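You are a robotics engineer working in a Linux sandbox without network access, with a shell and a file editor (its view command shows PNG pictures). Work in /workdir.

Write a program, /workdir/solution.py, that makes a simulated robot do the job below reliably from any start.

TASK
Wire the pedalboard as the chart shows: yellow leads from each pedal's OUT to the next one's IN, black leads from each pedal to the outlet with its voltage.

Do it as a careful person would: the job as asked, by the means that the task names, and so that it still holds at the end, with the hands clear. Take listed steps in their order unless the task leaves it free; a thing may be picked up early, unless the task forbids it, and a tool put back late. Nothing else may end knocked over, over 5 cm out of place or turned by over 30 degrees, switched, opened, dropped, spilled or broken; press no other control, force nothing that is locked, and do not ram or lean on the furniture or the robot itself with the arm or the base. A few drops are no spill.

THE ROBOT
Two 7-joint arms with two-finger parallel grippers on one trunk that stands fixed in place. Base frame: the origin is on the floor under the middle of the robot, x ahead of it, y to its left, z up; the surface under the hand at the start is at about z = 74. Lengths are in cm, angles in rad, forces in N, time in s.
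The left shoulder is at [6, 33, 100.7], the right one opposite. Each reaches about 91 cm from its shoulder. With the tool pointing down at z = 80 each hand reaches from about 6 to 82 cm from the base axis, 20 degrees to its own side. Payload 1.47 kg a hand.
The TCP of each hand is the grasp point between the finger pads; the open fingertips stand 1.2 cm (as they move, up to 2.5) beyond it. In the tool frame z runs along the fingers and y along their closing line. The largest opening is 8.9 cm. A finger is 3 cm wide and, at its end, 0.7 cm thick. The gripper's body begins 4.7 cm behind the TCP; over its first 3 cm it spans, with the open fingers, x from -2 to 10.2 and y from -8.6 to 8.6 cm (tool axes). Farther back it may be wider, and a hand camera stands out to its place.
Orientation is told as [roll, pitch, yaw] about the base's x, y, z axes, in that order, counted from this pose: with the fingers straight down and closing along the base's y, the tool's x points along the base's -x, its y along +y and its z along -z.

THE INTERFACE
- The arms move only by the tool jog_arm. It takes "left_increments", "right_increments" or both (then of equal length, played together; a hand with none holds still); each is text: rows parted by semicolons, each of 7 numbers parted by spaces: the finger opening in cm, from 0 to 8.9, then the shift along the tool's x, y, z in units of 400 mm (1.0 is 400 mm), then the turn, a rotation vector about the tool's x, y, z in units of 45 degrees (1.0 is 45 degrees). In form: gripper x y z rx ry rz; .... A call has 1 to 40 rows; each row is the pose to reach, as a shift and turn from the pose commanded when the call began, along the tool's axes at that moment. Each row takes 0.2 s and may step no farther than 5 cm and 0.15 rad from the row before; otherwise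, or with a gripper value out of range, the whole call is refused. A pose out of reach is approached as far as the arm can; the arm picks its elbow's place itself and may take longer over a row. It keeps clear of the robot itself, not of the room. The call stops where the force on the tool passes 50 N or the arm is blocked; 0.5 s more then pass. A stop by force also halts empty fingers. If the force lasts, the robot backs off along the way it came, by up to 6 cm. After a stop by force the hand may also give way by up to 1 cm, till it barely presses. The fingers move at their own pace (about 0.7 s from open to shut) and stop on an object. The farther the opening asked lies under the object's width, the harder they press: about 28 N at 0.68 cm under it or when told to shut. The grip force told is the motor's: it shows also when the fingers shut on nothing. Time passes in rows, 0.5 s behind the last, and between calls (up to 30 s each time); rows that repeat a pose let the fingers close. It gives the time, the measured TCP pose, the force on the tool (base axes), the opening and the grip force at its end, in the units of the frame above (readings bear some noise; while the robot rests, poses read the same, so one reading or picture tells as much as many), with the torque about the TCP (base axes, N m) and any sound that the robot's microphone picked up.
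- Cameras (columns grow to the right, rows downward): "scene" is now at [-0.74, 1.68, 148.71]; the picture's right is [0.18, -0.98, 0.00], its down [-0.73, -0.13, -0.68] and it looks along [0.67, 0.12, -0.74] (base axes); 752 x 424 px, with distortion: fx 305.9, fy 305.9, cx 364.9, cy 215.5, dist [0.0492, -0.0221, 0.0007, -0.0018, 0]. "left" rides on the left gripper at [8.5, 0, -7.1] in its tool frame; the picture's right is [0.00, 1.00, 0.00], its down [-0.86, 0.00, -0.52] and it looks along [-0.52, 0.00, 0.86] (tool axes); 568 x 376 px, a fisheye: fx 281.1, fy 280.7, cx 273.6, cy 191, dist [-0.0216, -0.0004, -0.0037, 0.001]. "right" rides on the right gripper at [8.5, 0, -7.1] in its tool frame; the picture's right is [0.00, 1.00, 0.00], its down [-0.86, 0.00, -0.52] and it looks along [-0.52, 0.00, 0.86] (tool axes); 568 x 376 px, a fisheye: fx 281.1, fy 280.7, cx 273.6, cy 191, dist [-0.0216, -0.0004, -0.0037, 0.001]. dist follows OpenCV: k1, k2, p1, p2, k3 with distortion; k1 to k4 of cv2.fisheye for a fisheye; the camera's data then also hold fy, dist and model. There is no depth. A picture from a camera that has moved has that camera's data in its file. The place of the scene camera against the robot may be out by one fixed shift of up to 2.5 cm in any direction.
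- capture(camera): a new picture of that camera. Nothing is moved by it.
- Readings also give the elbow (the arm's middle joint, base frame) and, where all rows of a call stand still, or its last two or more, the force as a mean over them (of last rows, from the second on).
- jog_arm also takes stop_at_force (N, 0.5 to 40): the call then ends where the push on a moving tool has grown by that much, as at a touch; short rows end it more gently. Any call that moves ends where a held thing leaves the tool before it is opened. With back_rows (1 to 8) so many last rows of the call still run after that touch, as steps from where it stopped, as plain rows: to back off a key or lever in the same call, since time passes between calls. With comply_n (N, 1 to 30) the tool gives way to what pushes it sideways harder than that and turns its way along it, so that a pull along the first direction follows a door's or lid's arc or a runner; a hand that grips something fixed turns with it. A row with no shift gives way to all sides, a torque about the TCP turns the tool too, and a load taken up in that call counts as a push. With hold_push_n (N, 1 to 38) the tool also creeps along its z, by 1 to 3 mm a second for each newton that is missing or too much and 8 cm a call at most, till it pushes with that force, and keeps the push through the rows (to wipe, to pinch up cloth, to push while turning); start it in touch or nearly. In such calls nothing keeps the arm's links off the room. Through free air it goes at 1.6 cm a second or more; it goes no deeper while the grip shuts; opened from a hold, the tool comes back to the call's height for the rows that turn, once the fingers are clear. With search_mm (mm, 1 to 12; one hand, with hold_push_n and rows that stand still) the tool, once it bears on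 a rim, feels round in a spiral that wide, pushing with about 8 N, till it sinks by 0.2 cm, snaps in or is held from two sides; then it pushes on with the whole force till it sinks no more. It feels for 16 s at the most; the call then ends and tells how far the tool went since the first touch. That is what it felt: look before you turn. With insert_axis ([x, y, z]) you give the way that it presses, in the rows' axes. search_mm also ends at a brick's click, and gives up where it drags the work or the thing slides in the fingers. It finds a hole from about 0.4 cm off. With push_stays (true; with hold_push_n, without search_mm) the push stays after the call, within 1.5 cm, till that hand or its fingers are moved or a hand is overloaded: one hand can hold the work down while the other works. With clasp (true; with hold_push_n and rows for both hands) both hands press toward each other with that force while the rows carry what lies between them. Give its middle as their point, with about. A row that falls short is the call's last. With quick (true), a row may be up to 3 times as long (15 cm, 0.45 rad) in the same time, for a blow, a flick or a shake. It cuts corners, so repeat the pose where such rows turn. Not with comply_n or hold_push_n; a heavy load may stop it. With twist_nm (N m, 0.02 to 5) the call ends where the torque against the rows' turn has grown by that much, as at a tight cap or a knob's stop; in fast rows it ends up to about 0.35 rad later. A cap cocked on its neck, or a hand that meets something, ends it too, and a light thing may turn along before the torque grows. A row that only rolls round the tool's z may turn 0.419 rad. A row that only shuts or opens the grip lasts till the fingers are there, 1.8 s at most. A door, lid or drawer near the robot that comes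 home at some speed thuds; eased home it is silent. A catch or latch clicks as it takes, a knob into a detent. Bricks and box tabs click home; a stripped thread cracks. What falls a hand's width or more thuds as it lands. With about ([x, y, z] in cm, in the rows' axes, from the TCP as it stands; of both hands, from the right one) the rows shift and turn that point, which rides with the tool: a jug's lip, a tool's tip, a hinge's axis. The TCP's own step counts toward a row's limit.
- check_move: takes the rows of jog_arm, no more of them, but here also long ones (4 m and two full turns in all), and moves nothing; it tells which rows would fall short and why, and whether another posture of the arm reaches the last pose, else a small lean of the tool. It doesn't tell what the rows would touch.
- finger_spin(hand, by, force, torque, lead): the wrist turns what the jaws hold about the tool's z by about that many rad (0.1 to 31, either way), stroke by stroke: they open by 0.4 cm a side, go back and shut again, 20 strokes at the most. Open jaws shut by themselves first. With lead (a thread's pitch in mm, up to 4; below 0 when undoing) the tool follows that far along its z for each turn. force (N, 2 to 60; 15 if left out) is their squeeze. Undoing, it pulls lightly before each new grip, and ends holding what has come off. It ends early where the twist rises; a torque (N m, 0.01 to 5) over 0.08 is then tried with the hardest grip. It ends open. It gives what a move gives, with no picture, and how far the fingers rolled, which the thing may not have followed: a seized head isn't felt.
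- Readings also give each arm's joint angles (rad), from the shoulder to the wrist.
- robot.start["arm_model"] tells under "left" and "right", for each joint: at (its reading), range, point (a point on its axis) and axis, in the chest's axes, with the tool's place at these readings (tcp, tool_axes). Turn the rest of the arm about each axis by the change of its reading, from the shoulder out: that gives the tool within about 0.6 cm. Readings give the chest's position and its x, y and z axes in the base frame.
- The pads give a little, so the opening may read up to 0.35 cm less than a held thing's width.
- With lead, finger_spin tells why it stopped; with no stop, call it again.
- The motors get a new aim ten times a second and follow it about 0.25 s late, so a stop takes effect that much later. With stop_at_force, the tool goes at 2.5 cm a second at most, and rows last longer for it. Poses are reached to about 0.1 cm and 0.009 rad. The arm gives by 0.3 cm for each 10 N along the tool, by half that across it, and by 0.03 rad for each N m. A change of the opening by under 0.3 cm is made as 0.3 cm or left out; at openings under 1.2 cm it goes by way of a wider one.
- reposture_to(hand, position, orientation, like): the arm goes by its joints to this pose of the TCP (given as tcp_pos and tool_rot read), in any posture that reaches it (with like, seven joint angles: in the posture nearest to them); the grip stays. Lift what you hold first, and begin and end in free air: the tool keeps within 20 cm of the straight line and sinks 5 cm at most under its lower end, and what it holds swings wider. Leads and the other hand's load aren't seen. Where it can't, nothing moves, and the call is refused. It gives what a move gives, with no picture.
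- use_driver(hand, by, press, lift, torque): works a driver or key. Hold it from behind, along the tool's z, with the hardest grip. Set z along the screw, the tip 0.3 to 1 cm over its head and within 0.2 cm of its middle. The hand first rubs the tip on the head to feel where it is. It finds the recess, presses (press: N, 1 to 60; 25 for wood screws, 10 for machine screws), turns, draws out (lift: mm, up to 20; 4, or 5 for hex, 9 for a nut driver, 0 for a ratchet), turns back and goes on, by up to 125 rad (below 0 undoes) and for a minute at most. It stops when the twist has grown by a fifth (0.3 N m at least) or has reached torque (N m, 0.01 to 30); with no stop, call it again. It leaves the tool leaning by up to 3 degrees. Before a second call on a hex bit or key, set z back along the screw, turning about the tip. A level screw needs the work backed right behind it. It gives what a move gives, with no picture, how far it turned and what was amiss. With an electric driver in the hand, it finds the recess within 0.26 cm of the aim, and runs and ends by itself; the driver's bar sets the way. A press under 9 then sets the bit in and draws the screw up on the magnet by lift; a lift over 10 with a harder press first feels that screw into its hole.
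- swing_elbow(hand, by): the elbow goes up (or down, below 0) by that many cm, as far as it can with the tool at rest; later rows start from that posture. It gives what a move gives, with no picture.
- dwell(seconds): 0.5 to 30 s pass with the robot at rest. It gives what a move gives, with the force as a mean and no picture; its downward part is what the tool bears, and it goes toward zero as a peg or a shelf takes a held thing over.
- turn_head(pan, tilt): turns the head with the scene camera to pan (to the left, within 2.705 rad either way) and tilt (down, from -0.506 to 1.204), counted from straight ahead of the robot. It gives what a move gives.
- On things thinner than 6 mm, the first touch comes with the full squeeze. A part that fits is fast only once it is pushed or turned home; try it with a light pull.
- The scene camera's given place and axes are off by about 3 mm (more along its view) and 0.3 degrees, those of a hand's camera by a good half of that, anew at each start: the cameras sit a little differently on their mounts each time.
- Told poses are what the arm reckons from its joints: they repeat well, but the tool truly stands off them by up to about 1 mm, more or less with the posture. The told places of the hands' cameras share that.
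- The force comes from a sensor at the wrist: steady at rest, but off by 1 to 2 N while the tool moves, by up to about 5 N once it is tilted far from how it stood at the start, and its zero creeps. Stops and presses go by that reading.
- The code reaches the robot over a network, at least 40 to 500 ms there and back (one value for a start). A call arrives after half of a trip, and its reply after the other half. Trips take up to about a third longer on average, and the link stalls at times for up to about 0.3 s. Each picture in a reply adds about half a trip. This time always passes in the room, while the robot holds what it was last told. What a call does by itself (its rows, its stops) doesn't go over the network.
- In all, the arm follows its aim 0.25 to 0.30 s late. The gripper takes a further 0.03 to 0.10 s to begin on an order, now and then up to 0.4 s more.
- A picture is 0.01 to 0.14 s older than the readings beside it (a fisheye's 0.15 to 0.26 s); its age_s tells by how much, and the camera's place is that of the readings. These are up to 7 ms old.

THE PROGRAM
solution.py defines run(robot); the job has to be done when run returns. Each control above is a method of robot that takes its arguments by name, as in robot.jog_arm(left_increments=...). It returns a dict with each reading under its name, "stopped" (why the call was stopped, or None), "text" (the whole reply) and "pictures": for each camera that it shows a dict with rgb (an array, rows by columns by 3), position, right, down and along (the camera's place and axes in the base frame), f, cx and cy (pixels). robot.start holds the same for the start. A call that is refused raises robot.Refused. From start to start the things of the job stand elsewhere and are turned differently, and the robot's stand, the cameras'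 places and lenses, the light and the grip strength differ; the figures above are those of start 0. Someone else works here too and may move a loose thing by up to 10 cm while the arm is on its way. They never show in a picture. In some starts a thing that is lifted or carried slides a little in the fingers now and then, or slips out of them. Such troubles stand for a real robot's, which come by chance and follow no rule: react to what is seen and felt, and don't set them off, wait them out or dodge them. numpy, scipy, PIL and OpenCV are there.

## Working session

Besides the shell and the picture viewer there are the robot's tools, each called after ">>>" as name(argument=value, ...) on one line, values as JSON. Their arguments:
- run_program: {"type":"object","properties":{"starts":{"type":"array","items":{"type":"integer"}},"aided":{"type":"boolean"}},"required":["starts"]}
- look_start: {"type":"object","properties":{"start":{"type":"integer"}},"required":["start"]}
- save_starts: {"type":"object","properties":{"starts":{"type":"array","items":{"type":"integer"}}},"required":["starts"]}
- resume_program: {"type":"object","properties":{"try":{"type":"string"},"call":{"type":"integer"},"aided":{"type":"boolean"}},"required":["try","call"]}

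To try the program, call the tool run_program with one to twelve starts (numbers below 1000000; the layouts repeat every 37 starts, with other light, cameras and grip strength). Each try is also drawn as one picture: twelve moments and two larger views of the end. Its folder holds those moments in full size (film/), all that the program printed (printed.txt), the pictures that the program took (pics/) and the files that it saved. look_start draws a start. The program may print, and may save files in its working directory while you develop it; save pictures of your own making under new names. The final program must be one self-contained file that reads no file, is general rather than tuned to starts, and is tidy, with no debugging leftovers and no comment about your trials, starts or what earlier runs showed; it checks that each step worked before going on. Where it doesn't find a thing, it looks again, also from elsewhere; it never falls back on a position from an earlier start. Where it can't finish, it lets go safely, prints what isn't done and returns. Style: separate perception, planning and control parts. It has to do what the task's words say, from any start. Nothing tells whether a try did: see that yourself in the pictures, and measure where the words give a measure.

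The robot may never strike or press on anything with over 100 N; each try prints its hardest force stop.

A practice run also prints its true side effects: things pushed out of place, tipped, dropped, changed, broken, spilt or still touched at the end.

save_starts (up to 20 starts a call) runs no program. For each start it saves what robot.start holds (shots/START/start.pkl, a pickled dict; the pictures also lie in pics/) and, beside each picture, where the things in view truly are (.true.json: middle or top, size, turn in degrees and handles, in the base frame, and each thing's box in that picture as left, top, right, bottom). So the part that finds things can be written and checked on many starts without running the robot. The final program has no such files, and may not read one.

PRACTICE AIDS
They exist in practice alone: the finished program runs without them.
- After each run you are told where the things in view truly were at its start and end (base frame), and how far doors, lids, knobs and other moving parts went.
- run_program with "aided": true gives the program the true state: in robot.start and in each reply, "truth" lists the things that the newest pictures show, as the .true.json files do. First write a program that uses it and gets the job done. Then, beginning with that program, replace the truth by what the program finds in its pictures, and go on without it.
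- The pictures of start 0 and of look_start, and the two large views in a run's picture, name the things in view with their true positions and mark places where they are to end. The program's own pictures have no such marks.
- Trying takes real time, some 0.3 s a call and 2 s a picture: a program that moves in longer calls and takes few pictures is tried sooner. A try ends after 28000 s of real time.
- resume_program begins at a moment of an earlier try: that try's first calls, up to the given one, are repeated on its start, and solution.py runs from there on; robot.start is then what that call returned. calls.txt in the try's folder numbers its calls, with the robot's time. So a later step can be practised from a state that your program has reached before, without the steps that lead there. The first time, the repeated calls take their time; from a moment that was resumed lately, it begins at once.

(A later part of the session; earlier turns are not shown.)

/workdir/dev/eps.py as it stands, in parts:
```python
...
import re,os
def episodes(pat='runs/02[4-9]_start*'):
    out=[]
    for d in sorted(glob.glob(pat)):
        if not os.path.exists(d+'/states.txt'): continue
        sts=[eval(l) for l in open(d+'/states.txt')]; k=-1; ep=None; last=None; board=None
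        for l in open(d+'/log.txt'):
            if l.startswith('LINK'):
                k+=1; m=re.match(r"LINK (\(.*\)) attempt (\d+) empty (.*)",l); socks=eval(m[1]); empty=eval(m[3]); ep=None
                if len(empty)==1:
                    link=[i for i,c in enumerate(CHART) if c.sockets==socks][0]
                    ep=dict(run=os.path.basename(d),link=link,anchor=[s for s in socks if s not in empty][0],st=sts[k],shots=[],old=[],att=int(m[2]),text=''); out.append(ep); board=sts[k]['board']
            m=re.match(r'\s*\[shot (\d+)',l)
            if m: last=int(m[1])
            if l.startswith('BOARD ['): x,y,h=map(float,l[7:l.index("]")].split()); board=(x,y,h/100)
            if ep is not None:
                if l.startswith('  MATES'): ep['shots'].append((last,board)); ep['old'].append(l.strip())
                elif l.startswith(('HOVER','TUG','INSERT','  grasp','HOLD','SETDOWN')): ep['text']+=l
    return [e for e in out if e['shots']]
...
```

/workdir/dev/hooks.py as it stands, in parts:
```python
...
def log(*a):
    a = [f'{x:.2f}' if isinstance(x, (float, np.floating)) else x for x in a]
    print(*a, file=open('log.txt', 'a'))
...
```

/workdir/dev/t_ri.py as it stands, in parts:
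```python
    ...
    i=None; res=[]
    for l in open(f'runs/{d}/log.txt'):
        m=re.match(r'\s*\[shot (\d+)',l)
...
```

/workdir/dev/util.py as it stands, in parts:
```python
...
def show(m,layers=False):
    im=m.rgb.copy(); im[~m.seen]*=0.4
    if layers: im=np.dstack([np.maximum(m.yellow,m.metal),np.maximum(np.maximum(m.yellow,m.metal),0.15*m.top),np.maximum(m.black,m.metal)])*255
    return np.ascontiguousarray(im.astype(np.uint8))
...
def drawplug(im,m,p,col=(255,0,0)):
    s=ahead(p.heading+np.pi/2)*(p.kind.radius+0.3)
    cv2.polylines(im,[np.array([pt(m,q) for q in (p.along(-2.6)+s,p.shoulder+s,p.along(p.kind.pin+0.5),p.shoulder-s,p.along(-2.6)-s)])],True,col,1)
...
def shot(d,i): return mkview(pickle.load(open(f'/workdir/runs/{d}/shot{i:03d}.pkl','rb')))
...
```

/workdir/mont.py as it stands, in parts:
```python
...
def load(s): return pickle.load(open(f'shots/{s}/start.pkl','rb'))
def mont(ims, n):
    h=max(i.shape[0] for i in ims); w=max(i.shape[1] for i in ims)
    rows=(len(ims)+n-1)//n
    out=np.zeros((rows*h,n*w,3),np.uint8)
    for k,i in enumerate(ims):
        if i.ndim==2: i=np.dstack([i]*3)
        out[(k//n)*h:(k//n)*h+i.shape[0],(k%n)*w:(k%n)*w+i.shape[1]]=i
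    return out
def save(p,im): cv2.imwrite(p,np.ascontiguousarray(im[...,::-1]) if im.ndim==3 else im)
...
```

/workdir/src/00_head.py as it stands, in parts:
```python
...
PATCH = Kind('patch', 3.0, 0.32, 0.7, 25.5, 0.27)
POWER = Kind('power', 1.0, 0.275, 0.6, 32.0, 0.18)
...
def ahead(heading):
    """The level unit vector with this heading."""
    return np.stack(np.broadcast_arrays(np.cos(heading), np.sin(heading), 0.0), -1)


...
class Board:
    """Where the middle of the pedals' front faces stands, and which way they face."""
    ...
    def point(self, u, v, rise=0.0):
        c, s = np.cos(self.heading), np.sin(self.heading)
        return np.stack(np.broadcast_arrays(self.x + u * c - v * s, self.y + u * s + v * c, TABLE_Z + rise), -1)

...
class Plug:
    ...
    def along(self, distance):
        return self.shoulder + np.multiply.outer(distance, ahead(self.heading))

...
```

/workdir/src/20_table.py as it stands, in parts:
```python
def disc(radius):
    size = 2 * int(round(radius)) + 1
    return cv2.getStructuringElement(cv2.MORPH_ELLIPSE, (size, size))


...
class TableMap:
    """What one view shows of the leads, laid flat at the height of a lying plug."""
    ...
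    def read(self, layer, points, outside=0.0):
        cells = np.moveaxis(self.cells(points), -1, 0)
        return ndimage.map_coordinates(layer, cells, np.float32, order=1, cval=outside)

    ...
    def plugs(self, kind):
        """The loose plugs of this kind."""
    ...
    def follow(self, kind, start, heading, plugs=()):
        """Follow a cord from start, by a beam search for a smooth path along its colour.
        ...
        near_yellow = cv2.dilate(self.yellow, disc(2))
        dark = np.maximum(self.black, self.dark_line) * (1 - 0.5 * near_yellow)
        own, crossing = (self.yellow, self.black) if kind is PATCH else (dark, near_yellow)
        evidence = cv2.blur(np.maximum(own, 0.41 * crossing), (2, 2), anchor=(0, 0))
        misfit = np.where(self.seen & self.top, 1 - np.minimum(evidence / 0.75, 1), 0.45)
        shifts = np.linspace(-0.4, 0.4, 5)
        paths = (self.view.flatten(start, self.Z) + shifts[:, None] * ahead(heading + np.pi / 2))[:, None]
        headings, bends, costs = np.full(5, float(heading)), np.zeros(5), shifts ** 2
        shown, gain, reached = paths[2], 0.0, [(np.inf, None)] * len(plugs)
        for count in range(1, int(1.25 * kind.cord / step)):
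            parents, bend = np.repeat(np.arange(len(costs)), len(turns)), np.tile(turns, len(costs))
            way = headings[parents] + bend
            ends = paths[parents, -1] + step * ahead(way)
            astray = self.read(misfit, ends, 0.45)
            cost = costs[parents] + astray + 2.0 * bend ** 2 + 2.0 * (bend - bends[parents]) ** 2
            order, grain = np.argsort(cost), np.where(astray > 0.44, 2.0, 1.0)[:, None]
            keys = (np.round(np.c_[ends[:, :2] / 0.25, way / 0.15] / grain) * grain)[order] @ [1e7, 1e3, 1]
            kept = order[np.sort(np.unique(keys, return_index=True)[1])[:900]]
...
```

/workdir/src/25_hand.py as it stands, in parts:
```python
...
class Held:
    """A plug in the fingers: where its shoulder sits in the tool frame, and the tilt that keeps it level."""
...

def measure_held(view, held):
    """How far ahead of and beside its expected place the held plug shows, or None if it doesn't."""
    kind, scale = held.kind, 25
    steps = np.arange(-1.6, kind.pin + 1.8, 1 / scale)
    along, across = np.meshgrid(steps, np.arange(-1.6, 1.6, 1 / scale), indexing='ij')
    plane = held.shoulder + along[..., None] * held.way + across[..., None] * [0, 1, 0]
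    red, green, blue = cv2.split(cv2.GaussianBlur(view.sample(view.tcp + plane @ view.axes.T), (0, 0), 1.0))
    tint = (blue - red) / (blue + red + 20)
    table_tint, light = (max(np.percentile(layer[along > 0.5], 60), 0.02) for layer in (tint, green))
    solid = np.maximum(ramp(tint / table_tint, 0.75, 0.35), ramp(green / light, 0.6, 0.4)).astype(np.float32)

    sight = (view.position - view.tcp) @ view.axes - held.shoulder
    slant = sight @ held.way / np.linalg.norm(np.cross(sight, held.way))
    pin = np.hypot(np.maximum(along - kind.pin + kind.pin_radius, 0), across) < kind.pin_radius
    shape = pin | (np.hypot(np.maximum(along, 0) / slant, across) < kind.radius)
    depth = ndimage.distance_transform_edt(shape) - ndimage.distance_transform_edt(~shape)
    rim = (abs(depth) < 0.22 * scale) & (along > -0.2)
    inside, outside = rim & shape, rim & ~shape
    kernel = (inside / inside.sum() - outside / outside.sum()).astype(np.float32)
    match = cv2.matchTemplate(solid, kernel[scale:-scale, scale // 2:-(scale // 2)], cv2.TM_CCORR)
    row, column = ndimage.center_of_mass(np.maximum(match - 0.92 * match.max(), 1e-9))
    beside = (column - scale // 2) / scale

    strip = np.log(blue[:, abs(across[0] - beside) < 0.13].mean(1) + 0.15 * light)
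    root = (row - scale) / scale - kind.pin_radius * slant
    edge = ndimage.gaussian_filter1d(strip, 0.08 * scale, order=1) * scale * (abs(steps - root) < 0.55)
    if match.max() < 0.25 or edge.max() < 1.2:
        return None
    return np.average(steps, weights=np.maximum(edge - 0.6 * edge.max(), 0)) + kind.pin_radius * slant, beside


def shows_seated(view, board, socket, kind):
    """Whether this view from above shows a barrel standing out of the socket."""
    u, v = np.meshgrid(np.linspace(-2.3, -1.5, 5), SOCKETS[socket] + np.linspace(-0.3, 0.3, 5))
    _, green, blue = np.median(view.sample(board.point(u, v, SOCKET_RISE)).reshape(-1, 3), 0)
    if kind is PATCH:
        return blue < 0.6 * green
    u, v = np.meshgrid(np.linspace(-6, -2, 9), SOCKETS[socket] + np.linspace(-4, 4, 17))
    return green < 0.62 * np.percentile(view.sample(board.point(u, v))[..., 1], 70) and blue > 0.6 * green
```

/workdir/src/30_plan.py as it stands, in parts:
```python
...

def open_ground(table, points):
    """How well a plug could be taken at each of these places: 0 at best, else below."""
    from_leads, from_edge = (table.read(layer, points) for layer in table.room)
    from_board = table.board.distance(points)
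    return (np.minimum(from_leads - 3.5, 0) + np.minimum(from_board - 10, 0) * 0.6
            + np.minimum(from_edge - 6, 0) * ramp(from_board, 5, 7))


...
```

```bash
cd /workdir; cat > dev/t_hold2.py <<'E'
from dev.util import *
import dev.util as U, re, os
src=open('src/25_hand.py').read()
src=src[src.index('def measure_held'):src.index('def shows_seated')].replace("    if match.max() < 0.25","    DBG.append((match.max(),edge.max(),strip,steps,root,red,green,blue))\n    if match.max() < 0.25")
DBG=[]; exec(src)
rows=[]
for d in sorted(glob.glob('runs/02[6-9]_start*')):
    last=None
    for l in open(d+'/log.txt'):
        m=re.match(r'\s*\[shot (\d+)',l)
        if m: last=int(m[1])
        m=re.match(r'HOLD ([\d.]+) \[(.*?)\] (.*)',l)
        if m:
            gap=float(m[1]); sh=np.array(m[2].split(),float)
            if not 0.95<gap<1.65: continue
            kind=PATCH if gap>1.3 else POWER
            v=shot(os.path.basename(d),last); DBG.clear()
            tilt=0.1 if sh[2]<(2.25 if kind is PATCH else 2.4) else 0.25
            r=measure_held(v,Held(kind,sh,tilt))
            rows.append((kind.name,os.path.basename(d),last,round(float(DBG[0][0]),2),round(float(DBG[0][1]),2),None if r is None else np.round(r,2).tolist()))
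for k in ('patch','power'):
    R=[r for r in rows if r[0]==k]; print(k,len(R),'match pct',np.percentile([r[3] for r in R],[1,5,10,50]),'edge',np.percentile([r[4] for r in R],[1,5,10,50]))
    for r in R:
        if r[5] is None or r[3]<0.33 or r[4]<1.6: print(r)
E
python -m dev.t_hold2
```

```text
patch 264 match pct [0.13 0.17 0.38 0.64] edge [0.73 0.99 3.32 4.62]
('patch', '026_start51', 23, 0.38, 0.8, None)
('patch', '029_start27', 42, 0.18, 0.41, None)
('patch', '029_start27', 45, 0.18, 0.73, None)
('patch', '029_start27', 48, 0.17, 1.0, None)
('patch', '029_start27', 51, 0.13, 0.74, None)
('patch', '029_start27', 54, 0.14, 0.79, None)
('patch', '029_start27', 57, 0.11, 1.21, None)
('patch', '029_start27', 62, 0.14, 0.64, None)
('patch', '029_start27', 65, 0.12, 0.93, None)
('patch', '029_start27', 68, 0.14, 0.97, None)
('patch', '029_start27', 75, 0.16, 0.99, None)
('patch', '029_start27', 78, 0.14, 0.84, None)
('patch', '029_start27', 130, 0.18, 0.74, None)
('patch', '029_start27', 133, 0.11, 0.9, None)
('patch', '029_start27', 136, 0.13, 1.22, None)
('patch', '029_start27', 139, 0.14, 1.14, None)
('patch', '029_start27', 145, 0.16, 0.73, None)
('patch', '029_start27', 150, 0.17, 1.1, None)
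('patch', '029_start29', 17, 0.25, 3.62, None)
('patch', '029_start29', 20, 0.25, 3.8, None)
('patch', '029_start29', 51, 0.32, 4.04, [0.1, -0.07])
('patch', '029_start30', 27, 0.43, 0.74, None)
('patch', '029_start32', 35, 0.39, 1.37, [-0.12, -0.08])
power 326 match pct [0.39 0.46 0.49 0.74] edge [2.97 3.34 3.6  4.71]
('power', '026_start48', 46, 0.25, 7.19, None)
('power', '029_start25', 40, 0.25, 2.5, None)
```

```bash
cd /workdir; cat > dev/t_hold3.py <<'E'
from dev.util import *
import re
src=open('src/25_hand.py').read()
src=src[src.index('def measure_held'):src.index('def shows_seated')].replace("    if match.max() < 0.25","    DBG.append(dict(locals()))\n    if match.max() < 0.25")
DBG=[]; exec(src); ims=[]
for spec in sys.argv[1:]:
    d,i=spec.split(':'); d=d.replace('s','_start'); i=int(i); L=open(f'runs/{d}/log.txt').read(); L=L[L.index(f'[shot {i} call'):]
    m=re.search(r'HOLD ([\d.]+) \[(.*?)\] (.*)',L); gap=float(m[1]); sh=np.array(m[2].split(),float); kind=PATCH if gap>1.3 else POWER
    DBG.clear(); r=measure_held(shot(d,i),Held(kind,sh,0.1)); D=DBG[0]
    print(spec,r,'root',round(D['root'],2),'match',D['match'].max(),'edge',D['edge'].max(),D['table_tint'],D['light'])
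    a=np.dstack([D['red'],D['green'],D['blue']]); im=np.hstack([np.clip(a*1.4,0,255),np.dstack([D['solid']]*3)*255])[::-1].astype(np.uint8)
    im=cv2.resize(im,None,fx=1.5,fy=1.5); cv2.putText(im,spec,(2,12),0,0.4,(255,0,0),1); ims.append(cv2.copyMakeBorder(im,0,245-im.shape[0],0,0,0))
save('v/a.png',mont(ims,6))
E
python -m dev.t_hold3 029s29:17 029s29:51 029s30:27 029s30:30 026s51:23 029s32:35 026s48:46 029s25:40 029s27:42
```

```text
029s29:17 None root 0.39 match 0.24795657 edge 3.6241312 0.1840165 92.046364
029s29:51 (np.float64(0.16246204092189906), np.float64(-0.18344362585785345)) root 0.27 match 0.34279412 edge 3.9734955 0.17571853 62.991745
029s30:27 None root 0.71 match 0.43386367 edge 0.7376309 0.11485096 107.53814
029s30:30 (np.float64(0.04905887848379238), np.float64(-0.13099402722056325)) root 0.2 match 0.43635416 edge 5.644456 0.11431657 117.65508
026s51:23 (np.float64(0.3799001301290429), np.float64(-0.10927376058540701)) root 0.74 match 0.38658062 edge 1.3793613 0.16897106 68.956245
029s32:35 (np.float64(-0.11882783904652813), np.float64(-0.07811535219361254)) root 0.06 match 0.39198363 edge 1.3705465 0.15497069 93.057785
026s48:46 None root -0.57 match 0.2490174 edge 7.1921 0.02 28.439985
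029s25:40 None root 0.46 match 0.24913901 edge 2.500021 0.15379548 77.17363
029s27:42 None root -0.61 match 0.18307918 edge 0.41383928 0.07615874 125.643
```

View /workdir/v/a.png

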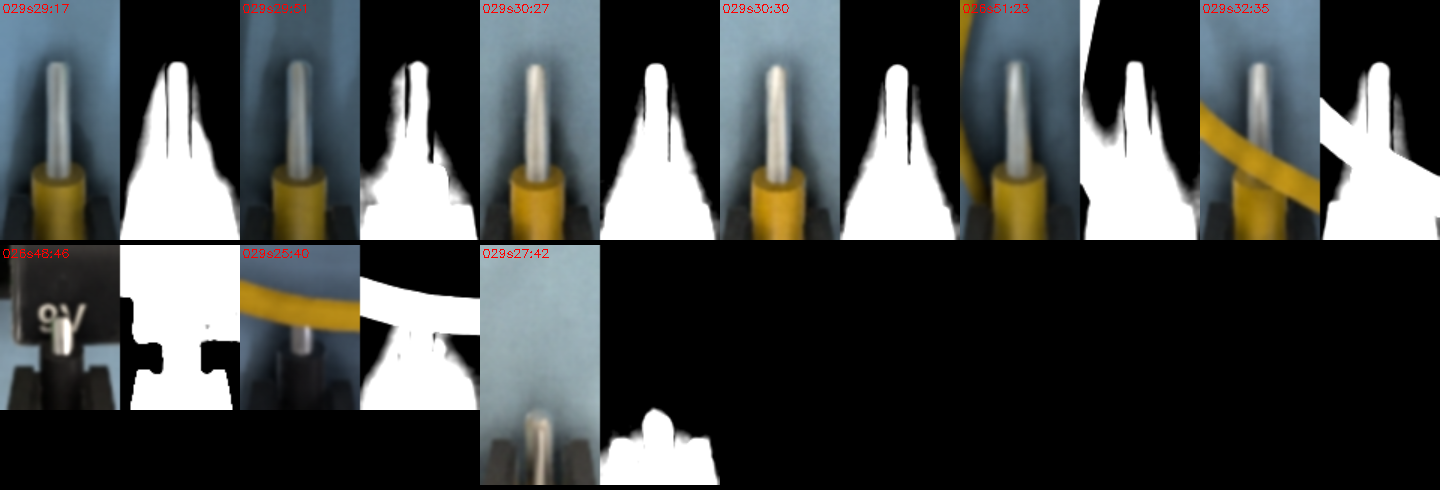

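```bash
cd /workdir; sed -i 's/^for k in (.patch.,.power.):/pickle.dump(rows,open(sys.argv[1],"wb"))\n&/' dev/t_hold2.py; python -m dev.t_hold2 v/h0.pkl >/dev/null; python - <<'E'
def sub(f,a,b):
    s=open(f).read(); assert s.count(a)==1,(f,a,s.count(a)); open(f,'w').write(s.replace(a,b))
sub('src/25_hand.py','(abs(steps - root) < 0.55)','(abs(steps - root + 0.2) < 0.75)')
sub('src/25_hand.py','if match.max() < 0.25 or edge.max() < 1.2:','if match.max() < 0.21 or edge.max() < 1.3:')
E
sed -i 's/0\.25","    DBG/0.21","    DBG/; s/if match.max() < 0.25")/if match.max() < 0.21")/' dev/t_hold2.py dev/t_hold3.py; python -m dev.t_hold2 v/h1.pkl | grep -v start27; python - <<'E'
import pickle
a,b=(pickle.load(open(f'/workdir/v/h{i}.pkl','rb')) for i in (0,1))
for x,y in zip(a,b):
    if (x[5] is None)!=(y[5] is None) or x[5] and abs(x[5][0]-y[5][0])>0.02: print(x,y[3:])
E
dev/ln.sh 029_start29 267 340 200 | grep -v -E "travel0" | cut -c1-140 | grep -E "CARRY|jog[0-9][0-9]|HOLD|SETDOWN|MATES|TUG|shot|SAF"; python -m dev.t_c -40,14 029s29:27 31 36 38 42 47 49 52; cp v/a.png v/b.png;  python -m dev.t_s 029_start29 43 44 50 51
```

```text
patch 264 match pct [0.13 0.17 0.38 0.64] edge [0.74 1.11 3.4  4.63]
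('patch', '029_start29', 17, 0.25, 3.62, [0.2, 0.16])
('patch', '029_start29', 20, 0.25, 3.8, [0.18, 0.12])
('patch', '029_start29', 51, 0.32, 4.04, [0.1, -0.07])
('patch', '029_start32', 35, 0.39, 1.37, [-0.12, -0.08])
power 326 match pct [0.39 0.46 0.49 0.74] edge [2.99 3.34 3.6  4.71]
('power', '026_start48', 46, 0.25, 7.19, [-0.01, 0.07])
('power', '029_start25', 40, 0.25, 3.09, [-0.01, -0.15])
('patch', '026_start48', 20, 0.38, 3.62, [-0.01, 0.05]) (0.38, 3.62, [-0.04, 0.05])
('power', '026_start48', 46, 0.25, 7.19, None) (0.25, 7.19, [-0.01, 0.07])
('patch', '026_start51', 23, 0.38, 0.8, None) (0.38, 4.13, [0.14, -0.11])
('power', '029_start25', 40, 0.25, 2.5, None) (0.25, 3.09, [-0.01, -0.15])
('patch', '029_start29', 17, 0.25, 3.62, None) (0.25, 3.62, [0.2, 0.16])
('patch', '029_start29', 20, 0.25, 3.8, None) (0.25, 3.8, [0.18, 0.12])
('patch', '029_start30', 5, 0.39, 1.67, [0.13, 0.06]) (0.39, 3.14, [-0.02, 0.06])
('patch', '029_start30', 27, 0.43, 0.74, None) (0.43, 5.64, [0.08, -0.1])
 [shot 43 call 269]
 [shot 44 call 274]
HOLD 1.40 [2.2 -0.17 2.23] [0.24 -0.26]
CARRY hoist False
 275 r jog35 t532 [51.6 -2.61 79.74] err [0.06 9.09 -4.75] h1.36/-0.03 tilt0.103 F [4. 2.2 -0.9] gap 1.40 SAF
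SETDOWN [-15. -7.]
 276 r jog27 t534 [51.89 -2.66 80.68] err [8.19 0.59 -4.32] h1.36/-0.03 tilt0.103 F [4.8 2.8 -2.4] gap 1.40 SAF
 [shot 45 call 284]
 [shot 46 call 287]
 [shot 47 call 289]
 MATES 28.50 expected 0 [([-7.0, -5.0], 1.2, 0.75, 2.8, 22.0)]
TUG ('left', array([-9.79, -10.42]), array([-18.3 , -10.66]), np.float64(-2.611594174399525), np.float64(-1.6433403225706633), np.float64(2.
 [shot 48 call 293]
 295 l jog4 t566 [49.3 -6.42 76.52] err [0.01 0.02 0.17] h-2.61/-2.61 tilt0.002 F [0.2 -0.2 -0.1] gap 2.16 SAF
 297 l jog26 t574 [40.72 -5.8 76.8] err [0.03 0.09 -0.1] h-1.65/-1.64 tilt-0.002 F [0.3 -0.3 -0.2] gap 0.40 saf 
 [shot 49 call 303]
 MATES 28.50 expected 0 [([-7.5, -4.0], 1.3, 0.7, 2.6, 20.1)]
 [shot 50 call 307]
 [shot 51 call 311]
HOLD 1.36 [2.22 0.11 2.5] [0.17 -0.19]
SETDOWN [-15. -7.]
 312 l jog34 t604 [51.18 -1.67 84.34] err [8.23 0.62 -0.66] h1.23/-0.07 tilt0.106 F [3.5 -1.3 -4.3] gap 1.36 SAF
 [shot 52 call 320]
 MATES 28.50 expected 0 [([-7.5, -3.8], 1.3, 0.74, 2.5, 22.0)]
 [shot 53 call 324]
 [shot 54 call 328]
HOLD 1.40 [2.19 0.1 2.48] [0.11 -0.12]
SETDOWN [-16. -7.]
 329 l jog36 t634 [51.29 -1.41 84.35] err [9.25 0.83 -0.65] h1.26/-0.07 tilt0.103 F [2.5 -0.9 -3.7] gap 1.40 SAF
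 [shot 55 call 338]
```

View /workdir/v/b.png

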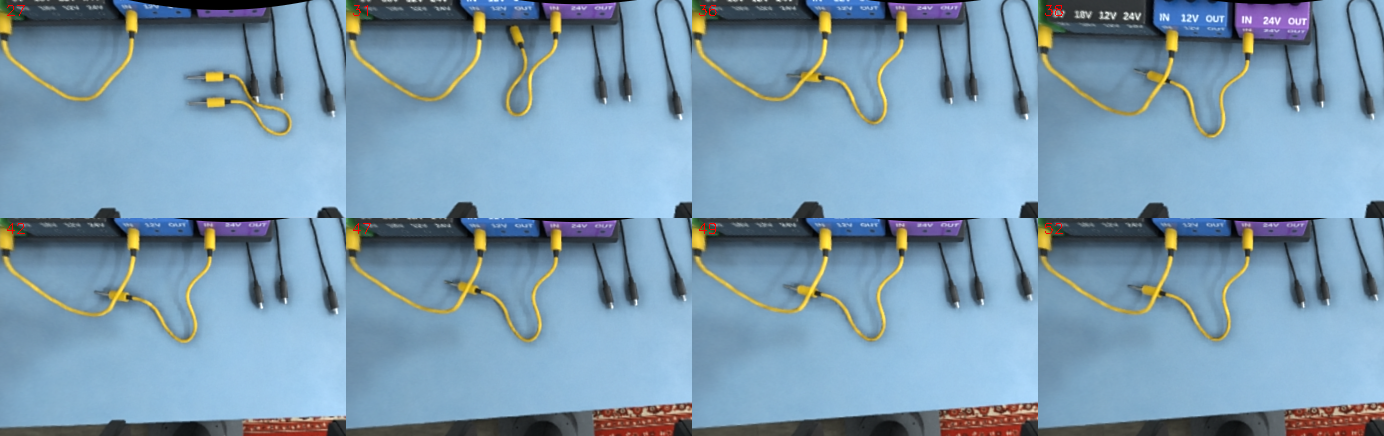

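```bash
cd /workdir; python - <<'E'
def sub(f,a,b):
    s=open(f).read(); assert s.count(a)==1,(f,a,s.count(a)); open(f,'w').write(s.replace(a,b))
sub('src/20_table.py','''        shown, gain, reached = paths[2], 0.0, [(np.inf, None)] * len(plugs)
''','''        shown, gain, reached = paths[2] + np.outer((0, step), ahead(heading)), 0.0, [(np.inf, None)] * len(plugs)
''')
sub('src/30_plan.py','''def open_ground(table, points):''','''def plan_draw(table, plug):
    """How far a patch lead is to be drawn pin first, to come out from under a power lead that lies across it."""
    path = table.follow(plug.kind, plug.tail, plug.heading + np.pi)[0][:int(2 * plug.kind.cord) - 6]
    behind = (plug.tail - path) @ ahead(plug.heading)
    crossed = (behind > 2.0) & (table.read(cv2.dilate(table.black * table.dark_line, disc(4)), path) > 0.6)
    return behind.max() - behind[crossed].min() + 3.5 if plug.kind is PATCH and crossed.any() else 0.0


def open_ground(table, points):''')
E
cat > dev/t_draw.py <<'E'
from dev.util import *
import re,os
ims=[];n=0
for d in sorted(glob.glob('runs/02[4-9]_start*')):
    last=None
    for l in open(d+'/log.txt'):
        m=re.match(r'\s*\[shot (\d+)',l)
        if m: last=int(m[1])
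        if l.startswith('BOARD ['): x,y,h=map(float,l[7:l.index("]")].split()); b=Board(x,y,h/100)
        if l.startswith('LINK'): patch='OUT' in l.split(')')[0]; att=int(re.search(r'attempt (\d+)',l)[1])
        m=re.match(r'FIRST \d+ \[(.*?)\]',l)
        if m and patch and att==0:
            try: t=TableMap(shot(os.path.basename(d),last),b)
            except Exception as e: continue
            at=b.point(*map(float,m[1].split())); p=min(t.plugs(PATCH),key=lambda p:np.linalg.norm(p.middle-at)); dr=plan_draw(t,p); n+=1
            if dr:
                im=show(t); drawplug(im,t,p); x,y=pt(t,p.along(-6)); im=np.ascontiguousarray(up(cv2.copyMakeBorder(im,200,200,200,200,0)[y+100:y+300,x+80:x+320]))
                cv2.putText(im,f'{d[6:8]}s{d[14:]} {dr:.1f}',(2,12),0,0.45,(255,0,0),1); ims.append(im)
print(n,len(ims)); save('v/a.png',mont(ims,6))
E
time python -m dev.t_draw
```

```text
61 17
real	0m31.316s
user	0m31.272s
sys	0m0.528s
```

View /workdir/v/a.png

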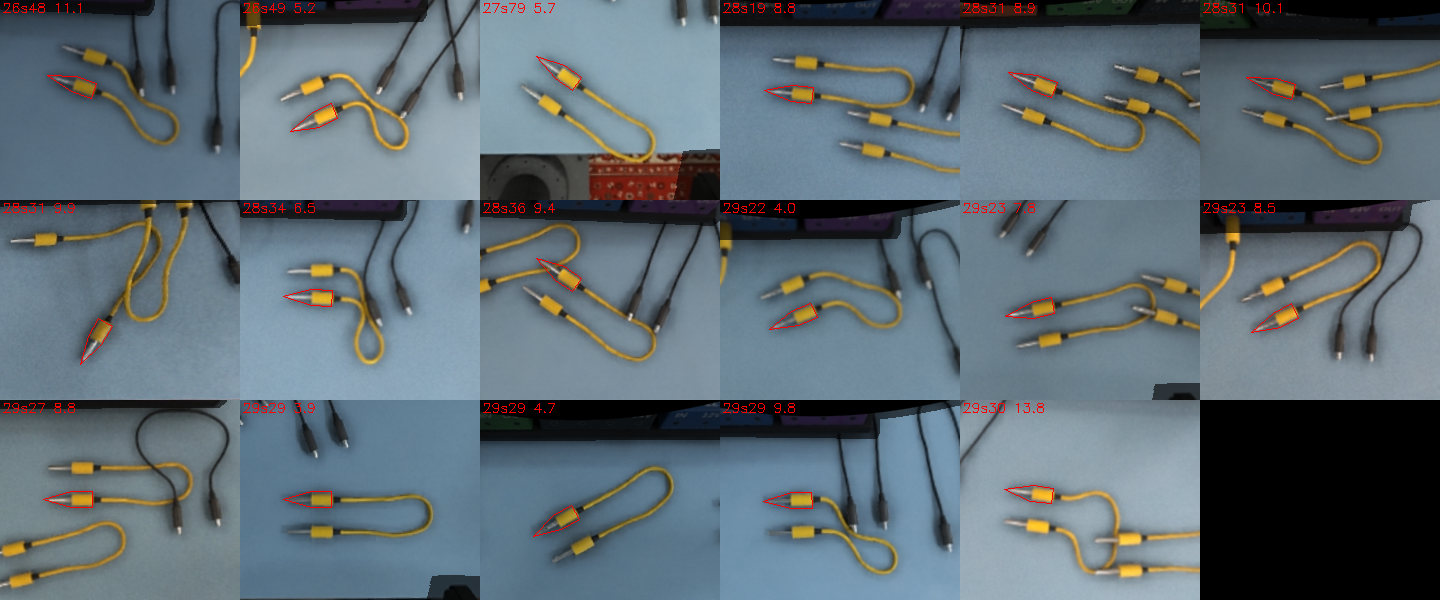

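```bash
cd /workdir && wc -l src/*.py && cat src/00_head.py && cat build.py
```

```text
  175 src/00_head.py
  150 src/10_view.py
  205 src/20_table.py
   56 src/25_hand.py
  367 src/30_plan.py
  183 src/40_control.py
  539 src/50_job.py
 1675 total
"""Wire a pedalboard: three yellow patch leads and four black power leads.

Lengths are in cm and angles in rad, in the robot's base frame. The board's own
frame has u into the pedals' front faces and v along them, to the left.
A plug is held by its barrel with the hand camera over its pin.
"""
import functools
import itertools
from dataclasses import dataclass, replace

import cv2
import numpy as np
from scipy import ndimage
from scipy.optimize import least_squares
from scipy.spatial.transform import Rotation

# ------------------------------------------------------------------ the things


@dataclass(frozen=True)
class Kind:
    """The build of one kind of lead."""
    name: str
    pin: float          # length of the metal pin
    pin_radius: float
    radius: float       # of the barrel
    cord: float         # length from boot to boot
    cord_radius: float


PATCH = Kind('patch', 3.0, 0.32, 0.7, 25.5, 0.27)
POWER = Kind('power', 1.0, 0.275, 0.6, 32.0, 0.18)
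BARREL, BOOT = 2.6, 1.0

TABLE_Z = 74.0
BOARD_RISE, SOCKET_RISE, PEDAL_RISE, KNOB_RISE = 3.0, 4.73, 7.0, 8.8
BOARD_HALF, BOARD_DEPTH = 28.4, 12.5
PEDAL_HALF, PEDAL_DEPTH = 4.6, 11.8

# The pedals in signal order: name, supply, place along the board, hue of the case.
PEDALS = (('FUZZ', '9V', 22.4, 18), ('PHASER', '18V', 12.0, 122),
          ('DELAY', '12V', -12.0, 215), ('REVERB', '24V', -22.4, 280))
OUTLETS = {'9V': 4.65, '18V': 1.55, '12V': -1.55, '24V': -4.65}
SOCKETS = {f'POWER {volts}': v for volts, v in OUTLETS.items()}
for _name, _volts, _v, _ in PEDALS:
    SOCKETS.update({f'{_name} IN': _v + 3.2, f'{_name} {_volts}': _v, f'{_name} OUT': _v - 3.2})

# Bare places (u, v) on the tops, clear of the knobs and footswitches.
BARE_TOPS = ([(4.0, v) for v in np.linspace(-4.2, 4.2, 7)]
             + [(8.0, pedal[2] + side) for pedal in PEDALS for side in (-2.9, 2.9)])


@dataclass(frozen=True)
class Link:
    """One lead of the chart."""
    kind: Kind
    sockets: tuple

    @property
    def place(self):
        return np.mean([SOCKETS[socket] for socket in self.sockets])


# The power leads go from the outside in, so that no cord hangs before an outlet still to be used.
PATCH_LINKS = [Link(PATCH, (f'{a[0]} OUT', f'{b[0]} IN')) for a, b in zip(PEDALS, PEDALS[1:])]
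POWER_LINKS = [Link(POWER, (f'{PEDALS[k][0]} {PEDALS[k][1]}', f'POWER {PEDALS[k][1]}')) for k in (0, 3, 1, 2)]
CHART = PATCH_LINKS + POWER_LINKS

# The gripper, in its tool frame.
PAD_HALF, FINGER_REACH = 1.6, 2.5
WIDE = 8.9
HANDS = ('left', 'right')

# -------------------------------------------------------------------- geometry

TOOL_DOWN = np.diag([-1.0, 1.0, -1.0])
UP = np.array([0.0, 0.0, 1.0])


def wrap(angle):
    return (angle + np.pi) % (2 * np.pi) - np.pi


def ahead(heading):
    """The level unit vector with this heading."""
    return np.stack(np.broadcast_arrays(np.cos(heading), np.sin(heading), 0.0), -1)


def bearing(vector):
    return np.arctan2(vector[..., 1], vector[..., 0])


def tool_axes(roll_pitch_yaw):
    return Rotation.from_euler('xyz', roll_pitch_yaw).as_matrix() @ TOOL_DOWN


@dataclass
class Pose:
    """A TCP pose: the heading of the camera's side, and the fingers' tilt that way."""
    at: np.ndarray
    heading: float
    tilt: float = 0.0

    @property
    def axes(self):
        return tool_axes([0.0, self.tilt, self.heading + np.pi])

    def moved(self, shift):
        return Pose(self.at + shift, self.heading, self.tilt)

    def risen(self, rise):
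        return Pose(np.r_[self.at[:2], TABLE_Z + rise], self.heading, self.tilt)

    def toward(self, other, share):
        return Pose(*(a + share * (b - a) for a, b in ((self.at, other.at), (self.heading, other.heading),
                                                       (self.tilt, other.tilt))))


@dataclass
class Board:
    """Where the middle of the pedals' front faces stands, and which way they face."""
    x: float
    y: float
    heading: float

    def point(self, u, v, rise=0.0):
        c, s = np.cos(self.heading), np.sin(self.heading)
        return np.stack(np.broadcast_arrays(self.x + u * c - v * s, self.y + u * s + v * c, TABLE_Z + rise), -1)

    def local(self, point):
        c, s = np.cos(self.heading), np.sin(self.heading)
        dx, dy = point[..., 0] - self.x, point[..., 1] - self.y
        return dx * c + dy * s, dy * c - dx * s

    def socket(self, name):
        return self.point(0.0, SOCKETS[name], SOCKET_RISE)

    def tail(self, name):
        """Where the cord leaves the plug in this socket."""
        return self.point(-BARREL - BOOT, SOCKETS[name], SOCKET_RISE)

    def distance(self, point):
        """The level distance from the board's outline."""
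        u, v = self.local(point)
        return np.hypot(np.maximum(np.maximum(-u, u - BOARD_DEPTH), 0), np.maximum(abs(v) - BOARD_HALF, 0))


@dataclass(eq=False)
class Plug:
    """A loose plug; its shoulder is where the pin leaves the barrel."""
    kind: Kind
    shoulder: np.ndarray
    heading: float
    score: float = 0.0
    range: float = 0.0

    def along(self, distance):
        return self.shoulder + np.multiply.outer(distance, ahead(self.heading))

    @property
    def middle(self):
        return self.along(-BARREL / 2)

    @property
    def tail(self):
        return self.along(-BARREL - BOOT)

    def overlaps(self, other):
        """Whether both are sightings of the same barrel, or of the same pin."""
        way = other.middle - self.middle
        return (abs(way @ ahead(self.heading)) < 2.2 and abs(way @ ahead(self.heading + np.pi / 2)) < 0.9
                or np.linalg.norm(other.shoulder - self.shoulder) < 0.9)

    def is_like(self, other, within=1.2):
        return np.linalg.norm(other.middle - self.middle) < within and abs(wrap(other.heading - self.heading)) < 0.5
import sys,glob,re
dev='final' not in sys.argv
extra=[a for a in sys.argv[1:] if a.endswith('.py')]
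parts=[]
for f in sorted(glob.glob('/workdir/src/*.py')):
    parts.append(open(f).read().strip('\n'))
    if dev and f.endswith('00_head.py'): parts.append(open('/workdir/dev/hooks.py').read())
parts+=[open(f).read() for f in extra]
s='\n\n\n'.join(parts)+'\n'
if not dev:
    s=''.join(l for l in s.splitlines(True) if '#DEV' not in l).replace('except self.robot.Refused as why:','except self.robot.Refused:')
compile(s,'solution.py','exec')
open('/workdir/solution.py','w').write(s)
```

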